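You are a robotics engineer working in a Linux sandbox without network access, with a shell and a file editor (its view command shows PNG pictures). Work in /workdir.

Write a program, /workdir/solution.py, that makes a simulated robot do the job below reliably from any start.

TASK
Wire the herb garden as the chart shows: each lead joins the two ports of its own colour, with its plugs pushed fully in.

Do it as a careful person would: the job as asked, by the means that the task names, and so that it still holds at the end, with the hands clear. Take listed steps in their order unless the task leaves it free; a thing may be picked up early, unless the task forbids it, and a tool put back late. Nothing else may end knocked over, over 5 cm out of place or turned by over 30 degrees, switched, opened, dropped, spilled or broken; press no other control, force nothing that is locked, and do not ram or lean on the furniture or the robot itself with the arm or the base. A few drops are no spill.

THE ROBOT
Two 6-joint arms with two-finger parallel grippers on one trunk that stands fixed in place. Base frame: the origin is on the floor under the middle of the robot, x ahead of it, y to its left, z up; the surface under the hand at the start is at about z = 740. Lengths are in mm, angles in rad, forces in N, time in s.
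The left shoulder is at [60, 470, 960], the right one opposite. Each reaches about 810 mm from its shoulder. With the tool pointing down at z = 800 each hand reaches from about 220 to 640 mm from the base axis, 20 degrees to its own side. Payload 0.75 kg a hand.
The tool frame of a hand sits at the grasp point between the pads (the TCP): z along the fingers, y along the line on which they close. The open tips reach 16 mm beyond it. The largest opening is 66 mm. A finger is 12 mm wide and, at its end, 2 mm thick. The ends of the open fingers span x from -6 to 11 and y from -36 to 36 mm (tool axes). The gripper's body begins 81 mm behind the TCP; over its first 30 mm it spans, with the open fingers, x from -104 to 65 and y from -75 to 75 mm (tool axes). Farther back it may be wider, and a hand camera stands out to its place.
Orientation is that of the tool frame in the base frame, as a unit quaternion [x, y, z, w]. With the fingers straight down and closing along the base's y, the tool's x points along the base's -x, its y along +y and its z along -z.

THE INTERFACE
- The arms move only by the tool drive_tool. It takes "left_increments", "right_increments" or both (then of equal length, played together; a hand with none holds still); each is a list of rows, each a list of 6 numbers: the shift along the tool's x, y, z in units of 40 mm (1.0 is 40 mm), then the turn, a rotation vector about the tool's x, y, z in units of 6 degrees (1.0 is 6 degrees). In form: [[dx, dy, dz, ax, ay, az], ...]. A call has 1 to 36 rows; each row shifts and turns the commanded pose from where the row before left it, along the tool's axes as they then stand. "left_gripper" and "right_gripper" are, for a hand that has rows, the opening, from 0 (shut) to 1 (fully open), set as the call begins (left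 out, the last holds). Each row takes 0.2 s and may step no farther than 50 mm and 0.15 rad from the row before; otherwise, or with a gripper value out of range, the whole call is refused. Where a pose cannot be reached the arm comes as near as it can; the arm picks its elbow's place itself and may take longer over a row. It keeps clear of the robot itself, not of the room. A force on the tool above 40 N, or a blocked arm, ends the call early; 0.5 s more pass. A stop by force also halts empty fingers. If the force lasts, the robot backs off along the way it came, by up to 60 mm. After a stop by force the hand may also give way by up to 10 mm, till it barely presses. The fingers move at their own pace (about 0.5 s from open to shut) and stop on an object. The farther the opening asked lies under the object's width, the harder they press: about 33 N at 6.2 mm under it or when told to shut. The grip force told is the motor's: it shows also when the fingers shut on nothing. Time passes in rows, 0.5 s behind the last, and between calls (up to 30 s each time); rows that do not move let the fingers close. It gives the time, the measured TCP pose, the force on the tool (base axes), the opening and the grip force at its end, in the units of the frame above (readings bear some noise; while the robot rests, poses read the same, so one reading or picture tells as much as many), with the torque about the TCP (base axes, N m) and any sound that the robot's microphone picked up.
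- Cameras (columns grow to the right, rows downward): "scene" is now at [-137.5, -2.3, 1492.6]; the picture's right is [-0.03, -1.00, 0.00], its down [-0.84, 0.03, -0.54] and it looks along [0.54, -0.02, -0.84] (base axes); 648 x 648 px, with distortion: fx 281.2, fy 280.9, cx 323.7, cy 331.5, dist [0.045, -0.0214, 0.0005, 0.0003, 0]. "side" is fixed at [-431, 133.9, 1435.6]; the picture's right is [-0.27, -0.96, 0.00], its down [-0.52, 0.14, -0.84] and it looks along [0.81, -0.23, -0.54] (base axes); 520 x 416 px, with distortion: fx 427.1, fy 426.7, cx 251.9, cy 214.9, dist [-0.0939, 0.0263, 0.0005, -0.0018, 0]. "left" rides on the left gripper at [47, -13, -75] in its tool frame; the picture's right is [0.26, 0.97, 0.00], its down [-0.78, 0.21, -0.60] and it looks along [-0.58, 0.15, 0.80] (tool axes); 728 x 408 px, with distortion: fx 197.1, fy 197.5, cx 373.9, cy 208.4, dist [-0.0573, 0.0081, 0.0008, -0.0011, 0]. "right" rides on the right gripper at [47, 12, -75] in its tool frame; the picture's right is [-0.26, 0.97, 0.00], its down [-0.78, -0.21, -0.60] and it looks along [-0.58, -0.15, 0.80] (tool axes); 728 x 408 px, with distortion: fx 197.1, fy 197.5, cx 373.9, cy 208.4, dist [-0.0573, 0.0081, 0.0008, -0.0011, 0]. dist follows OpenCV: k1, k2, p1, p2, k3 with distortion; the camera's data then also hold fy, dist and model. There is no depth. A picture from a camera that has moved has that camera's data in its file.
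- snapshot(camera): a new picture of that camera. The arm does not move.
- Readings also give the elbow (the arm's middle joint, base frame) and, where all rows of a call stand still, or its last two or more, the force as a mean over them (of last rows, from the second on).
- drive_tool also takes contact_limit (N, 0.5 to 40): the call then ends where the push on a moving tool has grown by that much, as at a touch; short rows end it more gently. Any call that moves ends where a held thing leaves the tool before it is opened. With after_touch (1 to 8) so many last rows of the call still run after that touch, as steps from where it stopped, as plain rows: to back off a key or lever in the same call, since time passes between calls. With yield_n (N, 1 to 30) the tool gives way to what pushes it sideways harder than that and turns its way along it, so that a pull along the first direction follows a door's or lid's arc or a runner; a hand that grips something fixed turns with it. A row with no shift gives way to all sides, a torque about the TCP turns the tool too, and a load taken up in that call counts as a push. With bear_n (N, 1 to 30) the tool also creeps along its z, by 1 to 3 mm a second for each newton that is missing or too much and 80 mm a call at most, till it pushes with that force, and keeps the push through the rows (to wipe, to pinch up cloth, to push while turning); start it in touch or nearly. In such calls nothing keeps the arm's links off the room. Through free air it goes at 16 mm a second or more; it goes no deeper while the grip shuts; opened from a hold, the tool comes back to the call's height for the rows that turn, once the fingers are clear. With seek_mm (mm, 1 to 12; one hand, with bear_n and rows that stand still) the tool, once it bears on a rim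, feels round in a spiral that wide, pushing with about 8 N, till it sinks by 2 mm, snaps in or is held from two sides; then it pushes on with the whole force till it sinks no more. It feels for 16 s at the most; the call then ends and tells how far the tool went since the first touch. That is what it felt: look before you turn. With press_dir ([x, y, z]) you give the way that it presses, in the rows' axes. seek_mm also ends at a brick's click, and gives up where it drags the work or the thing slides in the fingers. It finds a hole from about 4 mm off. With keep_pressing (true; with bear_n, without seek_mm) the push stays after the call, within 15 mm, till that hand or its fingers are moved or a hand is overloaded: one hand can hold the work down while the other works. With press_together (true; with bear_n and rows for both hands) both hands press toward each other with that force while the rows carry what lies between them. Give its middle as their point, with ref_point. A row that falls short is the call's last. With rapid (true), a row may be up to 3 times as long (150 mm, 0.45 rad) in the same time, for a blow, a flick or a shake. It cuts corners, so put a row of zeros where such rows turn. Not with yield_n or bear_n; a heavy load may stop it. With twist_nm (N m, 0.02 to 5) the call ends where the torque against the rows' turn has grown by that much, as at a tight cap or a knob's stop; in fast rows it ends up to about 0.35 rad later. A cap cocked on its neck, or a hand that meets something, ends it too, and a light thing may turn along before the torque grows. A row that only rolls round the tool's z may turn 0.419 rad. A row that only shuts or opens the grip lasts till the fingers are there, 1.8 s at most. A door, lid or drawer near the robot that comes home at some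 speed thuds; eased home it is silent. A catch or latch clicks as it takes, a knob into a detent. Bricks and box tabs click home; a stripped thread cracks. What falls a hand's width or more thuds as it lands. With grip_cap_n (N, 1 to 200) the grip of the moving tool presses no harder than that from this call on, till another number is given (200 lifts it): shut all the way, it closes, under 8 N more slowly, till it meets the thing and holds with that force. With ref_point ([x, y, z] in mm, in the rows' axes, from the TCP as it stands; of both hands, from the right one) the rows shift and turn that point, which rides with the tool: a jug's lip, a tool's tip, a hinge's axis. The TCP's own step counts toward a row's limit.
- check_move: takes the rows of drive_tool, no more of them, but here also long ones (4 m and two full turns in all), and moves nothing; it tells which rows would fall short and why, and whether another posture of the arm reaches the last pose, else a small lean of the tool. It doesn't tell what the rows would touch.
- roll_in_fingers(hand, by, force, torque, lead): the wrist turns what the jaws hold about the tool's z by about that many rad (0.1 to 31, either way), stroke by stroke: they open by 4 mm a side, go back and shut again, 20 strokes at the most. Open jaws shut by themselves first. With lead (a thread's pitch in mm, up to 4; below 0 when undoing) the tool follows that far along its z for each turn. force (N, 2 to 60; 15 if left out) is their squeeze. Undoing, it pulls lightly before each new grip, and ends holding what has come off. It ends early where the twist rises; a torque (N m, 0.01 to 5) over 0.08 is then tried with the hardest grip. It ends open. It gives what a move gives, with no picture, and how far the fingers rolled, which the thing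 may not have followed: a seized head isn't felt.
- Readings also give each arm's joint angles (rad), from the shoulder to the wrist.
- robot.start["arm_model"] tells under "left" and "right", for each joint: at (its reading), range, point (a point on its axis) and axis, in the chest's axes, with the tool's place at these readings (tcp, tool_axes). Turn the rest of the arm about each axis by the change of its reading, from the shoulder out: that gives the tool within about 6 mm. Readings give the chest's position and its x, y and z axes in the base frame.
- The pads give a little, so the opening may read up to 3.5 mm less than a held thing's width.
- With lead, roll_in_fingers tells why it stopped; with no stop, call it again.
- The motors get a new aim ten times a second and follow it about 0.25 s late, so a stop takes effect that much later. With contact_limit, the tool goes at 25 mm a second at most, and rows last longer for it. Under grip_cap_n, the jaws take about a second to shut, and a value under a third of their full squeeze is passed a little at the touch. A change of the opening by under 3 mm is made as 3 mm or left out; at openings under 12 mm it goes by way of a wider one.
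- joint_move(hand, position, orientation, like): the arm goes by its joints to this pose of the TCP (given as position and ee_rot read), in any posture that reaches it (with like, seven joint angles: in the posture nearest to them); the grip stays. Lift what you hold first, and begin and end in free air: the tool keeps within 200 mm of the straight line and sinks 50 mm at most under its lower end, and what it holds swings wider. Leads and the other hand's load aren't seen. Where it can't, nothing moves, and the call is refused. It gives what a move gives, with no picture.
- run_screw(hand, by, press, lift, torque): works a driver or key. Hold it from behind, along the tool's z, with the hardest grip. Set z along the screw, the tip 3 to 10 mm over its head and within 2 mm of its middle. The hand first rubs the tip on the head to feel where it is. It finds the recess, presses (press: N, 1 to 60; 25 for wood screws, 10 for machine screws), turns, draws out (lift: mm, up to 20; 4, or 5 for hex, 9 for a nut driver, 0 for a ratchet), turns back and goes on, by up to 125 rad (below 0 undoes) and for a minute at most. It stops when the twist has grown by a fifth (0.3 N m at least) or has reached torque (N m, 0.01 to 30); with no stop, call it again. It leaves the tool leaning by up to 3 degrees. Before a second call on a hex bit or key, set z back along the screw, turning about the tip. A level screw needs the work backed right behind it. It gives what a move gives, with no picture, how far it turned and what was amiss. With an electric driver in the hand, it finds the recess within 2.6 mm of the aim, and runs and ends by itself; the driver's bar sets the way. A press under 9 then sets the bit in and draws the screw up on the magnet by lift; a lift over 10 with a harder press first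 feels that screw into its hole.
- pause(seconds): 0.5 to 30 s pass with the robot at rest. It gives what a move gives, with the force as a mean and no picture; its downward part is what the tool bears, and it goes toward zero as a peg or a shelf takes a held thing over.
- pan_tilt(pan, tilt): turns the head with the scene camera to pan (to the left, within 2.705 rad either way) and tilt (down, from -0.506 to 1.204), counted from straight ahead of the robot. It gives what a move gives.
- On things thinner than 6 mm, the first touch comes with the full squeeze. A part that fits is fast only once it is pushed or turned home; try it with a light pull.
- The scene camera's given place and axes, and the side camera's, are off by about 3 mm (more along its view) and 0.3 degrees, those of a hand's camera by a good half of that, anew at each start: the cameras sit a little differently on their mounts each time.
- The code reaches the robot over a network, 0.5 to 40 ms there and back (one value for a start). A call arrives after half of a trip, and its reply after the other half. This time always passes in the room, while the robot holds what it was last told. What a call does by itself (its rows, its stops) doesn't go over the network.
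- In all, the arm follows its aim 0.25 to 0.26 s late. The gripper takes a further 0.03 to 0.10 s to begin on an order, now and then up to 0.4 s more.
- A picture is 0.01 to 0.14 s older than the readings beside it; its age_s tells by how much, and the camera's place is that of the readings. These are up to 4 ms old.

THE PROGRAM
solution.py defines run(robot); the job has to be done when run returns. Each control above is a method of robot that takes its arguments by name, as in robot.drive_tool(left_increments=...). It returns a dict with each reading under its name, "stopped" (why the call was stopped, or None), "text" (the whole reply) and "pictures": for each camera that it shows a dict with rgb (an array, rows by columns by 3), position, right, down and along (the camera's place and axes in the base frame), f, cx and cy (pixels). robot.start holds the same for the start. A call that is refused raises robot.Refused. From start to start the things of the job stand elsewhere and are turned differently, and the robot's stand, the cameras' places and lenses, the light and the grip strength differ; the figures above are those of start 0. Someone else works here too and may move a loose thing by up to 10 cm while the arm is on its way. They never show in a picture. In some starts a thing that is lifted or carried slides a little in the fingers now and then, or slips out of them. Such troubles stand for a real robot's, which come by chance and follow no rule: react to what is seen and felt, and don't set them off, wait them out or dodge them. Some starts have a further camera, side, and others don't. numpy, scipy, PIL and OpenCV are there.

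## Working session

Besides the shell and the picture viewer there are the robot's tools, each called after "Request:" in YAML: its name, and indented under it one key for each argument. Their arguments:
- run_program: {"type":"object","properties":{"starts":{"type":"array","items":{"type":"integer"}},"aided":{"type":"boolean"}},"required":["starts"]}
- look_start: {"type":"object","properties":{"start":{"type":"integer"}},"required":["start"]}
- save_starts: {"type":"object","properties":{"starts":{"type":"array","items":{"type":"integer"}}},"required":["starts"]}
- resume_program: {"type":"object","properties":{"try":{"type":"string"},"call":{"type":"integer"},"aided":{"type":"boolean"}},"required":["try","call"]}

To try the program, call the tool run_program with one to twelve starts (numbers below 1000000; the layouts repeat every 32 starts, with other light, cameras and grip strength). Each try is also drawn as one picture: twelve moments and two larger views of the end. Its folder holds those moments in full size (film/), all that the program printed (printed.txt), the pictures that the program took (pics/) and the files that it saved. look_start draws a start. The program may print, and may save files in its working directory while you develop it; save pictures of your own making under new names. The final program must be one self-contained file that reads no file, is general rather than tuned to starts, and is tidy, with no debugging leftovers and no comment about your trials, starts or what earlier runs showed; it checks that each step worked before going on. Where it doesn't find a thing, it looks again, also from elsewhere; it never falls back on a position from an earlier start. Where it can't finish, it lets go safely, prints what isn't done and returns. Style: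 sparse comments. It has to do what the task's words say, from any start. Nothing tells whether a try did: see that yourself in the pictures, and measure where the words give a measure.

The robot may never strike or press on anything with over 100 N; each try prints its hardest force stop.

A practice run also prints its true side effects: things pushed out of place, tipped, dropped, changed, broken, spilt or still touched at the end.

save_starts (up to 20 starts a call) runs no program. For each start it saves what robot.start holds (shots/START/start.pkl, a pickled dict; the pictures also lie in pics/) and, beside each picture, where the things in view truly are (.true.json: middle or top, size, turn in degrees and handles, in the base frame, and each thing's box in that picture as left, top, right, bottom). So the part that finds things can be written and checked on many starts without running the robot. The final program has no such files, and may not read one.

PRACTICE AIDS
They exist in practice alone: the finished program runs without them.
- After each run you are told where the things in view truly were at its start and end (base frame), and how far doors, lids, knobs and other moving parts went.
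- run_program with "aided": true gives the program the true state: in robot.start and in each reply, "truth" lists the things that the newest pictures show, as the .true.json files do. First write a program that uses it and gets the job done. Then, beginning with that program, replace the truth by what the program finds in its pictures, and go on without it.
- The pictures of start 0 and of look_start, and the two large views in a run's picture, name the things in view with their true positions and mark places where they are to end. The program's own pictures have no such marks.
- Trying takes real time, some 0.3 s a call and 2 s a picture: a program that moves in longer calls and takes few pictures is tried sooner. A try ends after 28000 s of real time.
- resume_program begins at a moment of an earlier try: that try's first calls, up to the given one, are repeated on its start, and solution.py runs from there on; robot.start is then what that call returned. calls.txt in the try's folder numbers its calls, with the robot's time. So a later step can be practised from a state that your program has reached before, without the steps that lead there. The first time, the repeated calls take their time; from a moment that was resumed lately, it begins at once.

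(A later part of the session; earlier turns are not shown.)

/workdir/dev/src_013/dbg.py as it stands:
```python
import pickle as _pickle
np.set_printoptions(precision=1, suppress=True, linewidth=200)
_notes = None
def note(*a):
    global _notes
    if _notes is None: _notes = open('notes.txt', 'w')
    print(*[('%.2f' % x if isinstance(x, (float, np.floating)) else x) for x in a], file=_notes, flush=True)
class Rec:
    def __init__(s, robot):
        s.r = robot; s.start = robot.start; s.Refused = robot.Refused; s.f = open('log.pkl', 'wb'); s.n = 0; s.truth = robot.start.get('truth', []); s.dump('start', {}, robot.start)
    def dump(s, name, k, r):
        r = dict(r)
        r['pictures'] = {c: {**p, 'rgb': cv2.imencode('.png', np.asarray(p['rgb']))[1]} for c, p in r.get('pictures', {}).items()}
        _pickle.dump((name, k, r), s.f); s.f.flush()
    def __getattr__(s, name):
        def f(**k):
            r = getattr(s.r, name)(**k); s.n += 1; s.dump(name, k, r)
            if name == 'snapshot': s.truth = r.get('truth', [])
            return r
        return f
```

```bash
cd /workdir/src; cat job.py
```

```text
# ---------------------------------------------------------------- the job

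PATIENCE = 12  # rounds without a further plug in
HEAD_POSES = ((-0.05, 0.95), (0.1, 0.85), (-0.2, 1.05), (0.0, 0.75))
SWAY = np.radians([(3, 0, 1.5), (0, 1.5, 0), (-3, 0, -1.5), (0, -1.5, 0)] * 2 + [(0, 0, 0)])
MISSES = ((0, 0), (0, 0), (0, 2.5), (0, -2.5), (-2.5, 0), (2.5, 0))


def same(plug, other, within):
    return other is not None and other.colour == plug.colour and norm(other.centre - plug.centre) < within


def in_front(plug, port):
    return abs(plug.centre[1] - port.place[1]) < 75


def holding(arm):
    return 10 < arm.opening < 15


class Job:
    def __init__(self, robot):
        self.robot = robot
        self.arms = [Arm(robot, 'left'), Arm(robot, 'right')]
        self.wood, self.mouths = {}, {}
        self.grip_offset = {arm: np.zeros(3) for arm in self.arms}
        self.ports, self.planner, self.scene = [], None, None
        self.failures, self.searches = [], 0
        self.fresh = self.corrected = None
        self.drag = np.zeros(3)

    def failed_at(self, colour, place, *kinds):
        return sum(c == colour and norm(p - place) < 25 and (kind in kinds or not kinds)
                   for c, p, kind in self.failures)

    def fail(self, plug, kind):
        note('   FAIL', plug.colour, kind)  #D
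        self.failures.append((plug.colour, plug.centre, kind))

    # ---- looking from afar

    def look(self, camera):
        view = View(self.robot.snapshot(camera=camera)['pictures'][camera], self.wood.get(camera, WOOD))
        note('      pic', self.robot.n, camera)  #D
        if self.planner:
            here = view.balance(self.planner.face)
            view.wood = (here + self.wood.setdefault(camera, here)) / 2
        return view

    def look_from(self, arm, level=False):
        """A picture of the hand's camera. With level, it also tells how the hand is truly turned."""
        view = self.look(arm.name).turned(arm.skew, arm.p)
        if level:
            rotation = find_skew(view)
            arm.correct(rotation)
            view = view.turned(rotation, arm.p)
        return view

    def survey_ports(self):
        best = 0, []
        for pan, tilt in HEAD_POSES:
            self.robot.pan_tilt(pan=pan, tilt=tilt)
            view = self.look('scene')
            view.balance(500)
            best = max(best, find_ports(view, 2 * list(HUE), np.arange(380, 680, 2.0)), key=lambda found: found[0])
            if best[0] > 2.2:
                break
        if best[0] > 0.3:
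            self.ports = [Port(*found) for found in best[1]]
            self.planner = Planner(self.arms, self.ports)
        note('ports', [(p.colour, p.place) for p in self.ports])  #D

    def find_again(self, port):
        """Looks anew for a port that the hand did not find where it was expected."""
        self.failures.append((port.colour, port.place, 'no port'))
        misses = [p for c, p, kind in self.failures if kind == 'no port' and c == port.colour]
        not_at = [p[1] for p in misses if self.failed_at(port.colour, p, 'no port') > 1]
        pan, tilt = HEAD_POSES[len(misses) % len(HEAD_POSES)]
        self.robot.pan_tilt(pan=pan, tilt=tilt)
        sure, found = find_ports(self.look('scene'), [port.colour], self.planner.face + np.arange(-10, 10.1, 2),
                                 not_at + [p.place[1] for p in self.ports if p is not port])
        if sure > 1:
            port.place = found[0][1]
            self.planner.entries.clear()

    def free_ports(self, colour):
        return [p for p in self.ports if p.colour == colour and not p.filled]

    def plugged_in(self, view, colour, centre):
        """Whether what seems to lie at centre is a plug in a port."""
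        raised = view.p + (centre - view.p) * (PORT_Z - view.p[2]) / (centre[2] - view.p[2])
        return any(p.filled and p.colour == colour and abs(raised[1] - p.place[1]) < 14
                   and raised[0] > p.place[0] - 50 for p in self.ports)

    def survey_plugs(self, views):
        """The loose plugs that these pictures show."""
        face, plugs = self.planner.face, []
        for colour in filter(self.free_ports, TINT):
            found = [(score - 0.15 * self.failed_at(colour, c, 'unseen'), c, yaw) for view in views
                     for score, c, yaw in find_lying(view, view.mask(colour), np.arange(face - 285, face - 7, 2.0),
                                                     np.arange(-740, 600, 2.0), TABLE_Z + BODY_R)
                     if not self.plugged_in(view, colour, c)]
            found = apart(found)[:len(self.free_ports(colour)) + 1]  #D
            note('  ', colour, [(round(float(s), 2), c[:2], round(np.degrees(y) % 360)) for s, c, y in found[:3]], self.robot.lying(colour))  #D
            plugs += [Plug(colour, c, yaw) for score, c, yaw in apart(found)[:len(self.free_ports(colour))]
                      if score > 0.2]
        for plug in plugs:
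            if same(plug, self.corrected, 20):
                plug.yaw = self.corrected.yaw
        return plugs

    def look_over_table(self):
        """Pictures of the whole table from the hands' cameras."""
        views = []
        for arm in self.arms:
            for y in (0.8 * arm.shoulder[1], 0.25 * arm.shoulder[1]):
                arm.travel(np.array([self.planner.face - 170, y, TABLE_Z + 170]), orient(0, -0.15),
                           opening=FULL_OPENING)
                views.append(self.look_from(arm, level=True))
            self.park(arm)
        return views

    def in_doubt(self, port):
        """Whether a port that was worked on needs another look from close by."""
        own = self.scene.mask(port.colour, False)
        if not port.filled:
            return fullness(self.scene, own, port.place) > 0.55
        if fullness(self.scene, np.max([self.scene.mask(c, False) for c in TINT], 0), port.place) < 0.3:
            port.snapped = port.home = False
        return not port.home

    # ---- looking from close by

    def sight_plug(self, arm, plug, reach, trust):
        """A lying plug as the hand's camera sees it, with the view; or None."""
        view = self.look_from(arm)
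        centre, g = plug.centre, np.arange(-reach, reach + 0.1, 1.5)
        found = find_lying(view, view.mask(plug.colour), centre[0] + g, centre[1] + g, centre[2], plug.yaw, trust)
        for score, c, yaw in sorted(found, key=lambda f: norm(f[1] - centre) / 150 - f[0])[:2]:
            fit = fit_lying(view, plug.colour, c, yaw) if score > 0.4 else None
            note('      lying', score, c, np.degrees(yaw), fit)  #D
            if fit and fit[2] > 0.33 and abs(fit[0][2] - centre[2]) < 25:
                c, a, _ = fit
                return Plug(plug.colour, c, np.arctan2(a[1], a[0]), (2 * (0.026 - a[2]) + plug.dip) / 3), view
        return None

    def sight_port(self, port, entry):
        """Looks at a port between the open fingers, in the posture that will plug it. False if it isn't there."""
        arm, mouth, hold = entry.arm, port.place, usual_hold(entry.tilt)
        if (arm, port) in self.mouths:
            return True
        self.approach(arm, *hold.pose(mouth + [-26, 0, 11], entry.roll), opening=54)
        for aside in (10, -10, 5, -5, 0):
            view, known = self.look_from(arm, level=True), (arm, port) in self.mouths
            ring = search_ring(view, mouth, port.colour, 12 if known else 32)
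            ring = None if ring is None else fit_ring(view, ring, port.colour)
            if ring is not None:
                shift, mouth, aside = norm(ring - mouth), ring, 0
                self.mouths[arm, port] = mouth
                if known and shift < 8:
                    break
            arm.line(*hold.pose(mouth + [-11 if (arm, port) in self.mouths else -26, aside, 11 + aside / 2],
                                entry.roll), 8)
        note('   mouth', mouth, mouth - port.place)  #D
        return (arm, port) in self.mouths

    def sight_held(self, arm, colour, held, weight):
        """Corrects how a plug is held by a picture; weight is what the picture counts for its place."""
        view = self.look_from(arm)
        fit = fit_held(view.in_frame(arm.p, arm.R), colour, held.centre, held.pitch)
        note('      held', fit and (fit[0], round(np.degrees(fit[1]), 1)), arm.opening, self.robot.near(colour, arm), held.centre, np.degrees(held.pitch))  #D
        if fit:
            shift, swing = fit[0] - held.centre, fit[1] - held.pitch
            held = Held(held.centre + shift * (weight if norm(shift) < 3 else 1),
                        held.pitch + swing * (0.5 if abs(swing) < 0.07 else 0.9))
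        return view, held

    def sight_mouth(self, view, port, mouth):
        """The port's middle once more, past the held plug."""
        ring = fit_ring(view, mouth, port.colour, mouth[0])
        if ring is None:
            ring = search_ring(view, mouth, port.colour, 7)
            ring = None if ring is None else fit_ring(view, ring, port.colour, mouth[0])
        if ring is None:
            ring = find_arch(view, port.colour, mouth)
        return ring if ring is not None and norm(ring - mouth) < 7 else mouth

    # ---- moving

    def withdraw(self, arm):
        p, R = self.planner.gate(arm.p, arm.R)
        if norm(p - arm.p) > 3:
            arm.line(p, R)

    def approach(self, arm, p, R, **options):
        self.withdraw(arm)
        arm.travel(*self.planner.gate(p, R), **options)
        arm.line(p, R, 15)

    def park(self, arm):
        if self.planner:
            self.withdraw(arm)
            arm.line(arm.p + Z * max(TRAVEL_Z + 40 - arm.p[2], 0), arm.R)
        arm.travel(np.array([290, arm.shoulder[1] * 1.03, TABLE_Z + 290]), orient(0, -0.2))
        arm.resync()

    # ---- picking and laying

    def fit_fingers(self, view, plug, grasp):
        """Shifts and narrows the grasp so that the fingers come down beside the plug and on nothing else.

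        Also tells whether another lead lies over the plug.
        """
        foreign = view.foreign(plug.colour)
        a, b = heading(plug.yaw), np.cross(Z, heading(plug.yaw))
        along, side = np.arange(-24, 46.0), np.arange(-26, 26.1, 0.5)
        points = plug.centre + along[:, None, None] * a + side[:, None] * b
        busy = np.maximum(view.at(points - 4 * Z, foreign),
                          view.at(points - 4 * Z, view.mask(plug.colour)) * (abs(side) > 13))
        on_top = view.at(points + 5 * Z, foreign)[:, abs(side) < 5].sum(1) / 2

        def under(at):
            return abs(along - grasp.along - at + 1) < 9

        at = min((0, -2, 3, 6, 10), key=lambda at: on_top[under(at)].sum() + abs(at))
        beside, widths = busy[under(at)].sum(0) / 2, np.minimum([12.5, 11, 9.5], grasp.opening / 2)
        left, right = (min(widths, key=lambda w: beside[(s > 7) & (s < w + 3.5)].sum() - 2 * w) for s in (side, -side))
        covered = on_top[along > 0].sum()
        blocked = beside[(abs(side) > 7) & (side < left + 3.5) & (side > -right - 3.5)].sum()  #D
        note('      fingers blocked', blocked, 'at', at, left, right, 'covered', covered, 'dip', np.degrees(plug.dip))  #D
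        return replace(grasp, along=grasp.along + at, side=(right - left) / 2, opening=left + right), covered > 10

    def home_in(self, plug, grasp):
        """Brings the open hand over a plug. Gives the plug as it is seen from there, with the view; or None."""
        arm, seen = grasp.arm, plug
        p, R = grasp.pose(plug.centre, plug.yaw)
        self.approach(arm, p + 70 * grasp.up(plug.yaw) - 20 * heading(plug.yaw + grasp.flip), R,
                      opening=grasp.opening + 4)
        for reach, trust, height in ((50, 0.05, 36), (25, 0.2, 16), (18, 0.3, None)):
            sight = self.sight_plug(arm, seen, reach, trust)
            if sight is None:
                return self.fail(plug, 'unseen')
            moved, seen = norm((sight[0].centre - seen.centre)[:2]), sight[0]
            if heading(seen.yaw) @ heading(plug.yaw) < 0.9:
                self.corrected = Plug(plug.colour, plug.centre, seen.yaw)
                return self.fail(plug, 'turned')
            if moved > reach - 10:
                return self.fail(plug, 'moved')
            p, R = grasp.pose(seen.centre, seen.yaw)
            if height:
                arm.line(p + height * grasp.up(seen.yaw) - R @ self.grip_offset[arm], R, 10)
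        self.corrected = None
        return sight

    def pick(self, plug, grasp):
        """Takes a plug off the table. Gives how it is held, or None."""
        arm, offset, sight = grasp.arm, self.grip_offset[grasp.arm], self.home_in(plug, grasp)
        if sight is None:
            return None
        seen, view = sight
        grasp, covered = self.fit_fingers(view, seen, grasp)
        dip = seen.dip * np.cos(grasp.flip) * (abs(seen.dip) > 0.09)
        leaning = replace(grasp, tilt=min(grasp.tilt - dip, 0.75))
        if dip and self.planner.grasp_cost(leaning, plug.centre, plug.yaw) < 45:
            grasp = leaning
        p, R = grasp.pose(seen.centre, seen.yaw)
        p, up = p - R @ offset, grasp.up(seen.yaw)
        if not arm.reaches(p, R):
            return self.fail(plug, 'cramped')
        arm.line(p + 10 * up, R, 3, opening=grasp.opening)
        arm.touch_down(p + 6 * up, R, up, 9 if seen.dip > 0.14 else 15)
        note('      touch', R.T @ (arm.p - p), arm.force)  #D
        if abs(grasp.roll) > 0.2:
            arm.grip(17)
            arm.touch_down(arm.p, R, Z, 6)
            note('      touch', R.T @ (arm.p - p), arm.force)  #D
        held = Held(arm.R.T @ (seen.centre - arm.p) * [1, 0, 1] + offset, grasp.tilt + dip)
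        arm.grip(0)
        note('      shut', arm.opening, held.centre)  #D
        if not holding(arm):
            arm.grip(grasp.opening)
            arm.line(arm.p + 40 * up, R, 10)
            return self.fail(plug, 'missed')
        if covered:
            arm.line(arm.p + 6 * up, R, 6)
            arm.line(arm.p - 45 * heading(seen.yaw) + 4 * up, R, 10)
        arm.line(arm.p + 40 * up, R, 10)
        self.withdraw(arm)
        return held if holding(arm) else self.fail(plug, 'slipped')

    def put_down(self, arm, p, R):
        self.approach(arm, p + Z * 26, R)
        arm.touch_down(p + Z * 12, R, Z, 30)
        note('      laid', arm.p - p, arm.opening)  #D
        arm.grip(22)
        arm.line(arm.p + Z * 40, R, 10)

    def put_down_here(self, arm):
        self.put_down(arm, np.array([self.planner.face - CLEAR_OF_FACE, arm.p[1], TABLE_Z + FINGER_END]), arm.R)

    def lay(self, plug, grasp, port, partner):
        """Puts the held plug down where there is room for the next grasp."""
        avoid = [p for c, p, _ in self.failures if c == plug.colour]
        spot = self.fresh = self.planner.free_spot(self.scene, plug, grasp, port, partner, avoid)
        if spot:
            self.put_down(grasp.arm, *replace(grasp, roll=0.0).pose(spot.centre, spot.yaw))
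        else:
            self.put_down_here(grasp.arm)

    # ---- plugging

    def enter(self, port, held):
        """Finds the port with the held plug's pin and pushes the plug in. False if it wouldn't go in."""
        arm, roll, trim = port.entry.arm, port.entry.roll, np.zeros(3)
        mouth, tries = self.mouths[arm, port], 0

        def advance(x, offset, step):
            """Moves the tip to x before the mouth; gives how far it ends from there."""
            p, R = held.pose(mouth + [x, *offset], roll)
            arm.line(p + trim, R, step, learn=False)
            error = arm.p + arm.R @ held.tip - mouth - [x, *offset]
            note('      aim', x, error, trim, arm.force, self.robot.near(port.colour, arm))  #D
            return error

        for attempt in range(len(MISSES) + 3):
            _, held = self.sight_held(arm, port.colour, held, 0.5 if attempt else 1)
            self.grip_offset[arm] = held.centre * Y
            if not (holding(arm) and 0.25 < held.pitch < 0.85 and tries < len(MISSES)):
                break
            if not attempt:
                self.approach(arm, *held.pose(mouth + [-45, 0, 6], roll))
            trim -= 0.6 * advance(-26, (0, 2), 6) * [0, 1, 1]
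            trim -= 0.6 * advance(-12, (0, 0), 4) * [0, 1, 1]
            self.drag = arm.force
            view, held = self.sight_held(arm, port.colour, held, 0.5)
            mouth = self.mouths[arm, port] = self.sight_mouth(view, port, mouth)
            error = advance(-3, MISSES[tries], 2.5) * [0, 1, 1]
            trim -= 0.6 * error
            if norm(error) < 3:
                tries += 1
                if advance(8, MISSES[tries - 1], 2)[0] > -4.5 and self.push_home(port, held):
                    return True
            arm.line(*held.pose(mouth + [-18, 0, 0], roll), 6, learn=False)
            arm.line(*held.pose(mouth + [-48, 0, 6], roll), 12, learn=False)
        return False

    def push_home(self, port, held):
        """Pushes in short steps, swaying, and harder where the plug doesn't yield, till it goes no farther.

        False if the plug behaves as one that stands on the face beside the port.
        """
        arm, mouth = port.entry.arm, self.mouths[port.entry.arm, port]
        arm.snapped, force, gained, deepest, stalls = False, 6.0, 3.0, 0.0, 0
        gentle = max(np.sqrt(max(33 ** 2 - norm(self.drag[1:]) ** 2, 0)) + self.drag[0], 5)
        start = arm.p + arm.R @ held.tip - mouth - 1.5 * Z
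        for stroke in range(30):
            before = arm.p + arm.R @ held.tip - mouth
            advance = np.r_[np.clip(gained, 1, 3), np.clip(0.25 * (start - before)[1:], -1.2, 1.2)]
            arm.push(mouth + before * [0, 1, 1], orient(0, held.pitch, port.entry.roll), advance, force, gentle, SWAY)
            tip = arm.p + arm.R @ held.tip - mouth
            depth, gained = tip[0], tip[0] - before[0]
            note('      push F', force, gentle, 'd', depth, 'g', gained, tip[1:], arm.force, arm.snapped, self.robot.near(port.colour, arm))  #D
            if arm.snapped:
                stalls += 4 if gained < 0.6 else 1.5
            elif not holding(arm) or norm(tip[1:]) > 12 or gained > 8.5 or depth > 43 or (stroke and depth < 9.5):
                arm.relax()
                return False
            elif depth > deepest + 0.5:
                deepest, stalls = depth, 0
            else:
                stalls += force >= 30
            if stalls >= 4:
                break
            force = min(force + 3 * (gained < 2), 33)
        arm.relax()
        port.snapped |= arm.snapped
        note('      relaxed', arm.force, self.robot.near(port.colour, arm))  #D
        return True

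    def let_go(self, entry):
        arm = entry.arm
        arm.grip(22)
        arm.line(arm.p + turn(X * entry.roll) @ [-4, 0, 34], arm.R, 8, learn=False)

    def inspect(self, port):
        """Looks how far the plug is in, from above it. Gives the gap between body and face, or None."""
        arm, gap = port.entry.arm, None
        for shift in ((0, 0, 0), (-12, 4, 4), (10, -4, 8)):
            arm.line(arm.p + shift, arm.R, 8, learn=False, opening=42)
            view = self.look_from(arm)
            mouth = find_arch(view, port.colour, self.mouths[arm, port])
            gap = None if mouth is None else fit_seated(view, port.colour, mouth)
            if gap is not None:
                break
        port.filled = port.snapped or gap is not None
        port.home = port.snapped if gap is None else gap < (3.0 if port.snapped else 1.5)
        note('   RESULT', port.colour, gap, port.home, self.robot.near(port.colour, arm), 't', self.robot.time)  #D
        return gap

    def take_again(self, port, gap):
        """Grips a plug that stands out of its port by gap. Gives how it is held, or None."""
        arm, roll, mouth = port.entry.arm, port.entry.roll, self.mouths[port.entry.arm, port]
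        held = usual_hold(port.entry.tilt, GRIP_AT - 2)
        held.centre += self.grip_offset[arm]
        tip, up = mouth + X * (PIN_LENGTH - gap), turn(X * roll) @ Z
        p, R = held.pose(tip, roll)
        arm.line(p + 24 * up - 6 * X, R, 6, opening=24)
        arm.line(p + 12 * up - 3 * X, R, 4)
        arm.line(p, R, 4, learn=False)
        arm.grip(0)
        note('      again', arm.opening, arm.p - p)  #D
        axis = arm.R.T @ X
        return Held(arm.R.T @ (tip - TIP * X - arm.p), np.arctan2(axis[2], -axis[0])) if holding(arm) else None

    def secure(self, port):
        """Checks a plug in its port, and pushes it again while it stands out."""
        for pushes_left in (2, 1, 0):
            gap = self.inspect(port)
            if gap is None or port.home or not pushes_left:
                return
            held = self.take_again(port, gap)
            if held:
                self.push_home(port, held)
            self.let_go(port.entry)

    def revisit(self, port):
        note('VISIT', port.colour, port.place, port.filled)  #D
        port.visits += 1
        entry = port.entry
        p, R = usual_hold(entry.tilt).pose(self.mouths[entry.arm, port] + X * PIN_LENGTH, entry.roll)
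        self.approach(entry.arm, p + turn(X * entry.roll) @ [-4, 0, 34], R, opening=42)
        self.secure(port)
        self.park(entry.arm)

    def plug_in(self, plug, partner, port, grasp, entry):
        arm = entry.arm
        if not self.sight_port(port, entry):
            self.fail(plug, 'waiting')
            self.park(arm)
            return self.find_again(port)
        held = self.pick(plug, grasp)
        if held:
            port.entry, port.snapped = entry, False
            if self.enter(port, held):
                self.let_go(entry)
                self.secure(port)
            else:
                self.fail(plug, 'no entry')
                if holding(arm):
                    self.lay(plug, grasp, port, partner)
        self.park(arm)

    def move(self, plug, partner, port, grasp):
        if self.pick(plug, grasp):
            self.lay(plug, grasp, port, partner)
        self.park(grasp.arm)

    # ---- deciding

    def in_sweep(self, colour, plugs):
        """How much of the unfinished leads lies where this lead's belly will push it toward the table's edge."""
        ends = [p.place[1] for p in self.ports if p.colour == colour]
        xs, ys = np.arange(-245, -40, 2.0) + self.planner.face, np.arange(min(ends) - 60, max(ends) + 60, 4.0)
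        points = grid(xs[:, None], ys, TABLE_Z + 3)
        seen = {c: self.scene.at(points, self.scene.strand(c)) > 0.5 for c in TINT if self.free_ports(c)}
        own = seen.pop(colour)
        if not (seen and own.any()):
            return 0
        lead = np.interp(ys, ys[own.any(0)], ndimage.median_filter(xs[own.argmax(0)][own.any(0)], 15))
        leads = (np.any(list(seen.values()), 0) & (xs[:, None] < lead - 4)).any(0).mean()
        return leads + sum(p.colour != colour and ys[0] < p.centre[1] < ys[-1]
                           and p.centre[0] < np.interp(p.centre[1], ys, lead) + 8 for p in plugs)

    def deal_with(self, plugs):
        """Plugs in or moves the most pressing of these plugs. False if none can be taken.

        First one end of each lead goes in: the end that draws the other along, and those near the devices
        before others are plugged in over them. The second ends follow from the outermost lead inward.
        """
        face, options = self.planner.face, []
        near = [p for p in plugs if face - p.centre[0] < NEAR_FACE]
        for plug in plugs:
            partner = next((p for p in plugs if p.colour == plug.colour and p is not plug), None)
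            ports = sorted(self.free_ports(plug.colour), key=lambda p: p.place[1])
            first, ahead = len(ports) > 1, face - plug.centre[0]
            port = ports[int(plug.centre[1] > partner.centre[1] if partner else first and np.sin(plug.yaw) > 0)]
            setbacks = self.failed_at(plug.colour, plug.centre, 'unseen', 'missed', 'cramped', 'waiting', 'no entry')
            cost = 50 * setbacks ** 2 - 40 * same(plug, self.fresh, 40)
            way = self.planner.direct(plug, port)
            if way and not self.failed_at(plug.colour, plug.centre, 'cramped', 'missed') % 2:
                turn_due = 300 * any(p is not plug and in_front(p, port) for p in near)
                if first:
                    turn_due += 0.3 * ahead + (2 * max(slack(plug, port.place, partner) - 60, 0) if partner else 0)
                else:
                    turn_due += 250 + 200 * self.in_sweep(plug.colour, plugs) - 0.2 * ahead
                options.append((cost + turn_due, plug, partner, port, way))
                blocks = plug in near and any(in_front(plug, p) for p in self.ports if not p.filled and p is not port)
                cost += 330 if blocks else 900
            else:
                cost += 100 if plug in near else 520 if first else 340
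            options.append((cost, plug, partner, port, None))
        note('   options', [(round(o[0]), o[1].colour, round(o[1].centre[1]), 'P' if o[4] else 'M') for o in sorted(options, key=lambda o: o[0])[:6]])  #D
        self.fresh = None
        for _, plug, partner, port, way in sorted(options, key=lambda option: option[0]):
            if way:
                note('PLUG', plug, way[1].arm.name, np.degrees([way[1].tilt, way[1].roll, way[2].roll]), port.place, way[0], 't', self.robot.time)  #D
                self.plug_in(plug, partner, port, *way[1:])
                return True
            grasp = self.planner.any_grasp(plug)
            if grasp:
                note('MOVE', plug, grasp.arm.name, np.degrees([grasp.tilt, grasp.roll, grasp.flip]), 't', self.robot.time)  #D
                self.move(plug, partner, port, grasp)
                return True
        return False

    def step(self):
        """Does the next thing that is needed. False if nothing is left that can be done."""
        self.scene = self.look('scene')
        for port in self.ports:
            if port.entry and port.visits < 3 and self.in_doubt(port):
                self.revisit(port)
                return True
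        if all(port.filled for port in self.ports):
            return False
        if self.deal_with(self.survey_plugs([self.scene])):
            return True
        self.searches += 1
        note('SEARCH')  #D
        return self.searches <= 4 and self.deal_with(self.survey_plugs(self.look_over_table()))

    def stand_down(self):
        for arm in self.arms:
            arm.resync()
            if holding(arm):
                self.put_down_here(arm)
            self.park(arm)

    def run(self):
        for arm in self.arms:
            self.park(arm)
        self.survey_ports()
        if not self.ports:
            print('Not done: the ports were not found.')
            return
        most, idle = 0, 0
        while idle < PATIENCE:
            if self.robot.time > LIMIT: break  #D
            try:
                if not self.step():
                    break
            except (self.robot.Refused, ValueError) as trouble:
                import traceback; note('TROUBLE', traceback.format_exc())  #D
                print('A step was broken off:', trouble)
                self.stand_down()
            done = sum(port.filled for port in self.ports)
            most, idle = max(most, done), 0 if done > most else idle + 1
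        for port in self.ports:
            if not port.home:
                print('Not done: the %s port at y = %.0f has no plug pushed home.' % (port.colour, port.place[1]))


def run(robot):
    robot = Rec(robot)  #D
    Job(robot).run()
```

```bash
cd /workdir/src; cat vis.py; cat dbg.py; cat env.py; cat n.sh
```

```text
# ---------------------------------------------------------------- pictures

# Hue and its spread in degrees, for the rings round the ports.
HUE = {'red': (0, 14), 'orange': (25, 11), 'yellow': (51, 13), 'green': (130, 40), 'blue': (220, 35)}
# Log colour ratios (red/green + i green/blue) of the leads, relative to the wooden top.
TINT = {'red': 0.85 - 0.16j, 'orange': 0.40 + 0.44j, 'yellow': 0.02 + 0.72j,
        'green': -0.66 + 0.25j, 'blue': -0.48 - 0.82j}
WOOD = 0.13 + 0.27j


def tint(rgb):
    logs = np.log(rgb + 10)
    return logs[..., 0] - logs[..., 1] + 1j * (logs[..., 1] - logs[..., 2])


def chroma(rgb):
    r, g, b = np.moveaxis(rgb, -1, 0)
    return r - (g + b) / 2 + 0.866j * (g - b)


def hue_error(c, colour):
    return np.degrees(np.angle(c * np.exp(-1j * np.radians(HUE[colour][0])))) / HUE[colour][1]


def hue_score(rgb, colour):
    c = chroma(rgb) / (rgb.mean(-1) + 40)
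    return (abs(c) * np.exp(-0.5 * hue_error(c, colour) ** 2)).astype(np.float32)


class View:
    """A picture with its camera."""

    def __init__(self, picture, wood=WOOD):
        self.rgb = np.asarray(picture['rgb'], np.float32)
        self.f = np.array([picture['f'], picture.get('fy', picture['f'])], float)
        self.centre = np.array([picture['cx'], picture['cy']], float)
        self.dist = np.array(picture.get('dist', np.zeros(5)), float)
        self.p = np.array(picture['position'], float)
        axes = np.array([picture[k] for k in ('right', 'down', 'along')], float)
        self.R = Rotation.from_matrix(axes.T).as_matrix()
        self.wood, self.masks = wood, {}

    def in_frame(self, p, R):
        other = copy.copy(self)
        other.p, other.R = R.T @ (self.p - p), R.T @ self.R
        return other

    def turned(self, rotation, about):
        other = copy.copy(self)
        other.p, other.R = about + rotation @ (self.p - about), rotation @ self.R
        return other

    def project(self, points):
        P = (points - self.p) @ self.R
        depth = np.maximum(P[..., 2], 1e-3)
        x, y = P[..., 0] / depth, P[..., 1] / depth
        k1, k2, p1, p2, k3 = self.dist
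        r2 = x * x + y * y
        gain = 1 + r2 * (k1 + r2 * (k2 + r2 * k3))
        uv = np.stack([x * gain + 2 * p1 * x * y + p2 * (r2 + 2 * x * x),
                       y * gain + p1 * (r2 + 2 * y * y) + 2 * p2 * x * y], -1) * self.f + self.centre
        uv[r2 > 7] = -1e4
        return uv

    def rays(self, uv):
        K = np.array([[self.f[0], 0, self.centre[0]], [0, self.f[1], self.centre[1]], [0, 0, 1]])
        flat = cv2.undistortPointsIter(uv.reshape(-1, 1, 2), K, self.dist, None, None, (3, 40, 1e-7))
        return np.c_[flat.reshape(-1, 2), np.ones(len(uv))] @ self.R.T

    def sample(self, uv, image=None):
        image = self.rgb if image is None else image
        flat = uv.reshape(-1, 2).astype(np.float32)
        sheet = np.resize(flat, (len(flat) // 1024 + 1, 1024, 2))
        out = cv2.remap(image, sheet, None, cv2.INTER_LINEAR).reshape((-1,) + image.shape[2:])
        return out[:len(flat)].reshape(uv.shape[:-1] + image.shape[2:])

    def at(self, points, image=None):
        return self.sample(self.project(points), image)

    def balance(self, face):
        """Measures this camera's colour cast on the table in front of the devices."""
        rgb = self.at(grid(np.linspace(face - 230, face - 20, 40)[:, None],
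                           np.linspace(-600, 500, 220), TABLE_Z))
        z = tint(rgb)
        z = z[(rgb.mean(-1) > 70) & (abs(z - WOOD) < 0.25)]
        if len(z) > 100:
            self.wood, self.masks = np.median(z.real) + 1j * np.median(z.imag), {}
        return self.wood

    def mask(self, colour, strict=True):
        """How much each pixel looks like the lead of this colour, from 0 to 1."""
        low = 0.3 if colour != 'blue' else 0.5 if strict else 0.35
        if (colour, low) not in self.masks:
            u = (tint(self.rgb) - self.wood) / TINT[colour]
            spread = 0.33 if colour in ('orange', 'yellow') else 0.5
            self.masks[colour, low] = np.float32(np.clip((u.real - low) / (0.8 - low), 0, 1)
                                                 * np.clip(1.8 - 1.3 * abs(np.angle(u)) / spread, 0, 1))
        return self.masks[colour, low]

    def strand(self, colour):
        """Like mask, but it also shows a lead that is too thin to have its full colour."""
        u = (tint(self.rgb) - self.wood) / TINT[colour]
        low, spread = {'red': (0.14, 0.5), 'green': (0.12, 0.75), 'blue': (0.18, 0.5)}.get(colour, (0.22, 0.35))
        return np.float32(np.clip((u.real - low) / 0.08, 0, 1) * (abs(np.angle(u)) < spread))

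    def foreign(self, colour):
        """Where leads of other colours are, without the thin fringes that colours have at their edges."""
        others = np.max([self.mask(c) for c in TINT if c != colour], 0)
        return cv2.morphologyEx(np.maximum(others - self.mask(colour), 0), cv2.MORPH_OPEN, np.ones((3, 3)))


def find_skew(view):
    """The small turn of the camera that lines up the straight edges in its picture with the base's axes."""
    found = cv2.createLineSegmentDetector().detect(np.uint8(255 * (view.rgb.mean(-1) / 255) ** 0.7))[0]
    ends = np.reshape([] if found is None else found, (-1, 2, 2)).astype(float)
    leads = cv2.dilate(np.max([view.mask(c) for c in TINT], 0), np.ones((9, 9)))
    ends = ends[(norm(ends[:, 0] - ends[:, 1], axis=1) > 14) & (view.sample(ends.mean(1), leads) < 0.4)]
    if len(ends) < 20:
        return np.eye(3)
    length = norm(ends[:, 0] - ends[:, 1], axis=1)
    normals, best = unit(np.cross(view.rays(ends[:, 0]), view.rays(ends[:, 1]))), np.zeros(3)
    for span in (0.14, 0.02):
        g = np.linspace(-span, span, 21)
        turns = best + grid(g[:, None, None], g[:, None], g).reshape(-1, 3)
        misfit = abs(normals + np.cross(turns[:, None], normals)).min(-1) / np.maximum(0.004 + 0.25 / length, span / 15)
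        best = turns[(np.exp(-misfit ** 2 / 2) @ np.sqrt(length) - turns ** 2 @ [800, 3000, 800]).argmax()]
    note('      skew', np.degrees(best))  #D
    return turn(best)


def find_ports(view, names, xs, not_at=()):
    """A row of rings of these colours in a picture from above, as how sure and a list of (colour, place)."""
    ys, dz = np.arange(-760, 620, 2.0), np.arange(-20, 20.1, 2)
    offset = dz + 1j * dz[:, None]
    ring, outside = abs(abs(offset) - RING_R + 1) < 3, abs(abs(offset) - 18) < 2
    kernels = []
    for direction in 1j ** np.arange(4):
        sector = abs(np.angle(offset / direction)) <= np.pi / 4
        kernels.append(ring * sector / (ring * sector).sum() - outside * sector / (outside * sector).sum())
    table = np.median(view.at(grid(xs[:, None] - 100, ys[100:-100], TABLE_Z)))
    colours, strength = [], []
    for x in xs:
        strip = view.at(grid(x, ys, PORT_Z + dz[:, None]))
        sides = np.array([chroma(cv2.filter2D(strip, -1, k)[len(dz) // 2]) for k in kernels])
        mean = sides.mean(0)
        ground = cv2.filter2D(strip, -1, outside / outside.sum())[len(dz) // 2]
        white = np.exp(-(abs(tint(ground) - view.wood + WOOD) / 0.24) ** 4)
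        black = np.exp(-(ground.mean(-1) / table / 0.6) ** 8)
        colours.append(mean)
        strength.append(np.maximum(white, black) * np.maximum((sides * np.exp(-1j * np.angle(mean))).real.min(0), 0))
    colours, strength, best = np.array(colours), np.array(strength), (0, 0, [])
    for y in not_at:
        strength[:, abs(ys - y) < 32] = 0
    for i in range(2, len(xs) - 2):
        band = strength[i - 2:i + 3] * np.array([0.9, 0.97, 1, 0.97, 0.9])[:, None]
        row, peaks = band.max(0), []
        for _ in range(len(names) + 3):
            j = row.argmax()
            peaks.append((i - 2 + band[:, j].argmax(), j))
            row[abs(ys - ys[j]) < 32] = 0
        I, J = np.array(peaks).T
        fits = np.array([np.sqrt(strength[I, J]) * np.exp(-hue_error(colours[I, J], n) ** 2 / 8) for n in names])
        chosen = linear_sum_assignment(-fits)
        if fits[chosen].sum() > best[0]:
            face = np.median(xs[I[chosen[1]]])
            best = (fits[chosen].sum(), fits[chosen].min(),
                    [(n, np.array([face, y, PORT_Z])) for n, y in zip(names, ys[J[chosen[1]]])])
    note('ports', best[0], best[1])  #D
    return best[1:]


def fullness(view, mask, place):
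    """How much it looks from afar as if a plug stood in this port, from 0 to 1."""
    points = place + grid(np.arange(-28, -13, 2.0)[:, None], np.arange(-10.5, 10.6, 1.5), 0)
    return np.convolve(view.at(points, mask).mean(0), np.ones(7) / 7, 'valid').max()


def search_ring(view, guess, colour, reach):
    """Rough place of a ring of this colour near the guess, or None."""
    step = 0.75
    g, k = np.arange(-reach - 20, reach + 20.1, step), np.arange(-18, 18.1, step)
    points = guess + grid(0, g, g[:, None])
    score = np.minimum(hue_score(view.at(points), colour), 0.25)
    radius, best = np.hypot(k, k[:, None]), (0.05, None)
    for scale in (0.8, 0.87, 0.93, 1, 1.07, 1.15, 1.24):
        ring = abs(radius - RING_R * scale) < 1.4 * scale
        rest = (abs(radius - 15 * scale) < 1.5) | (radius < 7 * scale)
        match = cv2.filter2D(score, -1, ring / ring.sum() - rest / rest.sum())
        match[np.hypot(g, g[:, None]) > reach] = 0
        i = np.unravel_index(match.argmax(), match.shape)
        if match[i] > best[0]:
            best = match[i], view.p + (points[i] - view.p) / scale
    return best[1]


def fit_ring(view, centre, colour, depth=None):
    """Exact middle of a ring that may be partly hidden, or None."""
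    angle = np.linspace(0, 2 * np.pi, 72, endpoint=False)
    spokes, r = grid(0, np.cos(angle), np.sin(angle)), np.arange(5.6, 15.3, 0.2)
    for _ in range(3):
        rgb = view.at(centre + spokes[:, None] * r[:, None])
        ground = (rgb[:, :4].mean(1) + rgb[:, -4:].mean(1)) / 2
        paint = rgb[:, abs(r - RING_R) < 0.9].mean(1)
        u = (paint - ground)[:, None]
        share = ((rgb - ground[:, None]) * u).sum(-1) / ((u * u).sum(-1) + 1e-6)
        good = (hue_score(paint, colour) > 0.08) & (abs(np.c_[share[:, :4], share[:, -4:]]).max(1) < 0.3)
        share = np.clip(share - 0.25, 0, 0.5)
        width = share.sum(1) * 0.4
        good &= (width > 2.2) & (width < 5)
        if good.sum() < (36 if depth is None else 20):
            return None
        middle = (share * r).sum(1)[good] / share.sum(1)[good]
        rays = view.rays(view.project(centre + spokes[good] * middle[:, None]))

        def misfit(c):
            on_face = view.p + rays * (c[0] - view.p[0]) / rays[:, :1]
            return np.r_[norm(on_face - c, axis=1) - RING_R, 0 if depth is None else (c[0] - depth) / 8]

        centre = least_squares(misfit, centre, loss='soft_l1', f_scale=0.15).x
    note('      ring', centre, good.sum())  #D
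    return centre


def plug_score(view, mask, centres, axes):
    """How well plugs with these body centres and pin directions explain the mask."""
    c, a = centres[..., None, None, :], axes[..., None, None, :]
    across = unit(np.cross(a, view.p - c))

    def seen(along, side):
        return view.at(c + a * np.reshape(along, (-1, 1, 1)) + across * np.reshape(side, (-1, 1)), mask)

    body, both = [-11, -4, 4, 11], (-1, -2)
    return (seen(body, [-4.5, 0, 4.5]).mean(both) - 0.7 * seen(body, [-10.5, 10.5]).mean(both)
            + 0.3 * seen([-20, -26, -34], [0]).mean(both) - 0.4 * seen([-28, -36], [-7, 7]).mean(both)
            - 0.5 * seen([21, 27, 34], [-8, -4, 0, 4, 8]).max(-1).mean(-1))


def apart(found):
    """The best of each group of finds that lie close together, best first."""
    kept = []
    for find in sorted(found, key=lambda f: -f[0]):
        if all(norm(find[1] - other[1]) > 25 for other in kept):
            kept.append(find)
    return kept


def find_lying(view, mask, xs, ys, z, expected=0.0, trust=0.0):
    """Plugs that lie in this area, as (score, body centre, yaw), best first."""
    def best(c, span, yaws):
        g = np.linspace(-span, span, 7)
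        centres = c + grid(g[:, None], g, 0).reshape(-1, 1, 3)
        score = plug_score(view, mask, centres, heading(yaws)) + trust * (np.cos(yaws - expected) - 1)
        i, j = np.unravel_index(score.argmax(), score.shape)
        return score[i, j], centres[i, 0], yaws[j]

    places = grid(xs[:, None], ys, z)
    blobs = ndimage.gaussian_filter(view.at(places, mask), 5 / (xs[1] - xs[0]))
    found = []
    while len(found) < 14 and blobs.max() > 0.15:
        c = places[np.unravel_index(blobs.argmax(), blobs.shape)]
        blobs[norm(places - c, axis=-1) < 18] = 0
        _, c, yaw = best(c, 9, np.arange(24) * np.pi / 12)
        found += [best(c, 4.5, yaw + flip + np.linspace(-0.24, 0.24, 7)) for flip in (0, np.pi)]
    return apart(found)


def outline(eye, c, a, n=16):
    """The silhouette of a plug's body seen from eye, as four runs of points."""
    t = (eye - c) @ a
    out = eye - c - t * a
    e = unit(out)
    f = np.cross(a, e)
    graze = np.arccos(min(BODY_R / norm(out), 0.999))
    u = (np.arange(n) + 0.5) / n
    near, far = graze * (2 * u - 1), -graze - u * (2 * np.pi - 2 * graze)
    runs = [(-graze + 0 * u, 2 * u - 1), (far if t > BODY_HALF else near, 1 + 0 * u),
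            (graze + 0 * u, 1 - 2 * u), ((far if t < -BODY_HALF else near)[::-1], -1 + 0 * u)]
    return np.array([c + np.outer(along, a) * BODY_HALF
                     + BODY_R * (np.outer(np.cos(angle), e) + np.outer(np.sin(angle), f))
                     for angle, along in runs])


def contour(view, c, a):
    """The silhouette's points, their pixels and the outward normals there."""
    points = outline(view.p, c, a)
    uv = view.project(points)
    normals = unit(np.gradient(uv, axis=1)[..., ::-1] * [1, -1]).reshape(-1, 2)
    uv = uv.reshape(-1, 2)
    return points.reshape(-1, 3), uv, normals * np.sign(((uv - uv.mean(0)) * normals).sum(1))[:, None]


def find_edges(view, mask, uv, normals, reach):
    """Where the mask ends along each normal, and how sharply."""
    t = np.arange(-reach - 3, reach + 3.01, 0.25)
    lines = uv[:, None] + normals[:, None] * t[:, None]
    total = np.cumsum(view.sample(lines, mask), 1)
    drop = (2 * total[:, 12:-12] - total[:, :-24] - total[:, 24:]) / 12
    rows, j = np.arange(len(uv)), (drop - 0.02 * abs(t[12:-12])).argmax(1)
    rgb = view.sample(lines)[rows[:, None], j[:, None] + 12 + np.arange(-10, 11)]
    rgb = rgb - rgb[:, -1:]
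    share = np.clip((rgb * rgb[:, :1]).sum(-1) / ((rgb[:, :1] ** 2).sum(-1) + 1e-6), 0, 1)
    return uv + normals * (t[j + 12] + (share.sum(1) - 10.5) * 0.25)[:, None], drop[rows, j]


def fit_body(view, colour, shape, spread, visible=None, reaches=(6, 4, 2, 2)):
    """Fits shape(x) -> (centre, axis) to the body's edges; gives these and the share that fits."""
    x, mask = np.zeros(len(spread)), view.mask(colour)
    hidden = cv2.dilate(view.foreign(colour), np.ones((5, 5)))
    for reach in reaches:
        c, a = shape(x)
        points, uv, normals = contour(view, c, a)
        edges, sharp = find_edges(view, mask, uv, normals, reach)
        good = (sharp > 0.4) & (view.sample(edges, hidden) < 0.6)
        if visible:
            good &= visible(points - c, a)
        if good.sum() < 14:
            return None

        def misfit(v):
            model = view.project(outline(view.p, *shape(v))).reshape(-1, 2)
            off = ((model - edges) * normals).sum(1)[good]
            return np.r_[off / (1 + (off / 0.6) ** 2) ** 0.25, v / spread]

        fit = least_squares(misfit, x)
        x = fit.x
    return *shape(x), (abs(fit.fun[:good.sum()]) < 0.57).sum() / len(good)


def fit_lying(view, colour, centre, yaw):
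    def shape(x):
        return centre + x[:3], unit(heading(yaw + x[3] / 30) + Z * x[4] / 30)

    return fit_body(view, colour, shape, np.array([99, 99, 4, 99, 6]))


def held_axis(pitch):
    return np.stack([-np.cos(pitch), 0 * pitch, np.sin(pitch)], -1)


def find_pitch(view, rear, expected):
    """Turns a held plug round its rear end till its front rim, and then its pin's end, lie on edges."""
    logs = np.log(cv2.GaussianBlur(view.rgb, (0, 0), 0.6) + 10)
    features = 3 * logs - 2 * logs.mean(-1, keepdims=True)
    angle = np.linspace(-1.2, 1.2, 11)[:, None]

    def edge(uv):
        normals = 1.25 * unit(np.gradient(uv, axis=0)[:, ::-1] * [1, -1])
        step = view.sample(uv + normals, features) - view.sample(uv - normals, features)
        return np.tanh(2 * norm(step, axis=-1)).mean()

    def scores(pitch):
        a = held_axis(pitch)
        c = rear + BODY_HALF * a
        up = unit(np.cross(a, np.cross(view.p - c, a)))
        arc = np.cos(angle) * up + np.sin(angle) * np.cross(a, up)
        rim, end, inner = (view.project(c + along * a + r * arc) for along, r in
                           ((BODY_HALF, BODY_R), (TIP, 2.2), (TIP, 1.3)))
        way = unit(view.project(c[None] + TIP * a)[0] - view.project(c[None])[0])
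        showing = np.clip(((end[5] - rim[5]) @ way - 1) / 3, 0, 1)
        return edge(rim), showing * (edge(end) - 0.3 * edge(inner + 3 * way) - 0.3)

    pitches = expected + np.radians(np.arange(-24, 24.1, 0.5))
    rim, pin = np.array([scores(pitch) for pitch in pitches]).T
    off = np.degrees(pitches - expected)
    off -= off[(rim - 0.1 * np.log1p((off / 5) ** 2)).argmax()]
    return pitches[(rim + pin - 0.15 * np.log1p((off / 2) ** 2) - 9 * (abs(off) > 4.1)).argmax()]


def fit_held(view, colour, centre, pitch):
    """The plug between the fingers, in tool axes: body centre and pitch; or None."""
    g = np.arange(-12, 12.1, 1.5)
    centres = centre + grid(g[:, None, None], np.arange(-2, 2.1, 1)[:, None], g).reshape(-1, 1, 3)
    pitches = pitch + np.radians(np.arange(-24, 25, 6))
    score = plug_score(view, view.mask(colour) + view.foreign(colour) / 2, centres, held_axis(pitches))
    score -= 0.012 * norm(centres - centre, axis=-1) + 0.6 * abs(pitches - pitch)
    i, j = np.unravel_index(score.argmax(), score.shape)

    def shape(x):
        return centres[i, 0] + x[:3], held_axis(pitches[j] + x[3] / 30)

    def visible(points, a):
        along, side = points @ a, points[:, 1] * np.sign(view.p[1])
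        return ~((side > 2) & (along > -11)) & ~((along < -13) & (abs(side) < 4.5))

    fit = fit_body(view, colour, shape, np.array([8, 2, 4, 2]), visible)
    note('      held fit', score.max(), fit)  #D
    if fit is None or fit[2] < 0.22 or (abs(fit[0] - [2, 0, 14]) > [19, 6, 15]).any():
        return None
    rear = fit[0] - BODY_HALF * fit[1]
    pitch = find_pitch(view, rear, pitch)
    return rear + BODY_HALF * held_axis(pitch), pitch


def find_arch(view, colour, mouth):
    """The middle of a ring of which only the upper half shows, or None."""
    angle, score = np.linspace(-0.2, np.pi + 0.2, 30), hue_score(view.rgb, colour)
    arch, upward = grid(0, np.cos(angle), np.sin(angle)), unit(np.cross(mouth - view.p, Y))
    for span in (12, 1.2):
        g = np.linspace(-span, span, 25)[:, None]
        mouths = (mouth + g * Y + g[:, None] * upward).reshape(-1, 1, 3)
        match = sum(weight * view.at(mouths + arch * (RING_R + r), score).mean(1)
                    for r, weight in ((-2.5, -0.5), (-0.9, 0.5), (0.9, 0.5), (2.5, -0.5)))
        mouth = mouths[match.argmax(), 0]
    note('      arch', match.max(), mouth)  #D
    return mouth if match.max() > 0.06 else None


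def fit_seated(view, colour, mouth):
    """The gap between the face and the body of a plug in this port, or None if there is none."""
    mask, ray = view.mask(colour) + view.foreign(colour) / 2, unit(mouth - view.p)

    def placed(gap, yaw, pitch, farther=0.0, y=0.0):
        a = unit(np.array([1, yaw / 30, pitch / 30]))
        return mouth + farther * ray + y * Y - (BODY_HALF + gap) * a, a

    def contrast(guess):
        _, uv, normals = contour(view, *placed(*guess))
        return (view.sample(uv - 1.5 * normals, mask) - view.sample(uv + 1.5 * normals, mask)).mean()

    guess = max(itertools.product(np.arange(0, 27, 1.5), (0, -2, 2, -4, 4), (0, -2, 2)), key=contrast)
    fit = fit_body(view, colour, lambda x: placed(*(np.r_[guess, 0, 0] + x)), np.array([10, 5, 1.5, 3, 0.7]),
                   reaches=(2, 1.5, 1.5))
    note('      seated', guess, contrast(guess), fit)  #D
    if contrast(guess) < 0.3 or fit is None or fit[2] < 0.3:
        return None
    across = np.cross(ray, Y)
    return (mouth - fit[0]) @ across / (fit[1] @ across) - BODY_HALF
import pickle as _pickle
np.set_printoptions(precision=1, suppress=True, linewidth=200)
LIMIT = 1500
_notes = None
def note(*a):
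    global _notes
    if _notes is None: _notes = open('notes.txt', 'w')
    print(*[('%.2f' % x if isinstance(x, (float, np.floating)) else x) for x in a], file=_notes, flush=True)
class Rec:
    def __init__(s, robot):
        s.r = robot; s.start = robot.start; s.Refused = robot.Refused; s.f = open('log.pkl', 'wb'); s.n = 0; s.time = 0; s.truth = robot.start.get('truth', []); s.dump('start', {}, robot.start)
    def dump(s, name, k, r):
        r = dict(r)
        r['pictures'] = {c: {**p, 'rgb': cv2.imencode('.png', np.asarray(p['rgb']))[1]} for c, p in r.get('pictures', {}).items()}
        _pickle.dump((name, k, r), s.f); s.f.flush()
    def near(s, colour, arm):
        return [(*[round(v) for v in t['centre']], round(t['yaw'] % 180), round(t['tilt'])) for t in s.truth if t['name'] == colour + ' plug' and norm(arm.p - t['centre']) < 75]
    def lying(s, colour):
        return [(*[round(v) for v in t['centre']], round((t['yaw'] + 90) % 180)) for t in s.truth if t['name'] == colour + ' plug']
    def __getattr__(s, name):
        def f(**k):
            r = getattr(s.r, name)(**k); s.n += 1; s.dump(name, k, r)
            s.truth = r.get('truth', s.truth); s.time = r.get('time', s.time)
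            return r
        return f
import sys
sys.path.insert(0,'/workdir/src')
from logs import *
VERB=[False]
def note(*a):
    if VERB[0]: print(*a)
for _f in ('head.py','vis.py','arm.py','plan.py'):
    try: exec(open('/workdir/src/'+_f).read())
    except FileNotFoundError: pass
#!/bin/bash
# usage: n.sh RUN [grep pattern]
sed -e 's/array//g; s/np.float64//g; s/stopped in row \([0-9]*\) ([a-z]* hand): the force on the tool passed its limit at \([0-9]*\) N.*/FSTOP\1/; s/Plug(colour=//; s/\(\.[0-9][0-9]\)[0-9]*/\1/g; s/[()]//g; s/  */ /g; s/\[ /[/g' /workdir/runs/$1*/notes.txt | grep -E "${2:-.}" | cut -c1-${W:-170}
```

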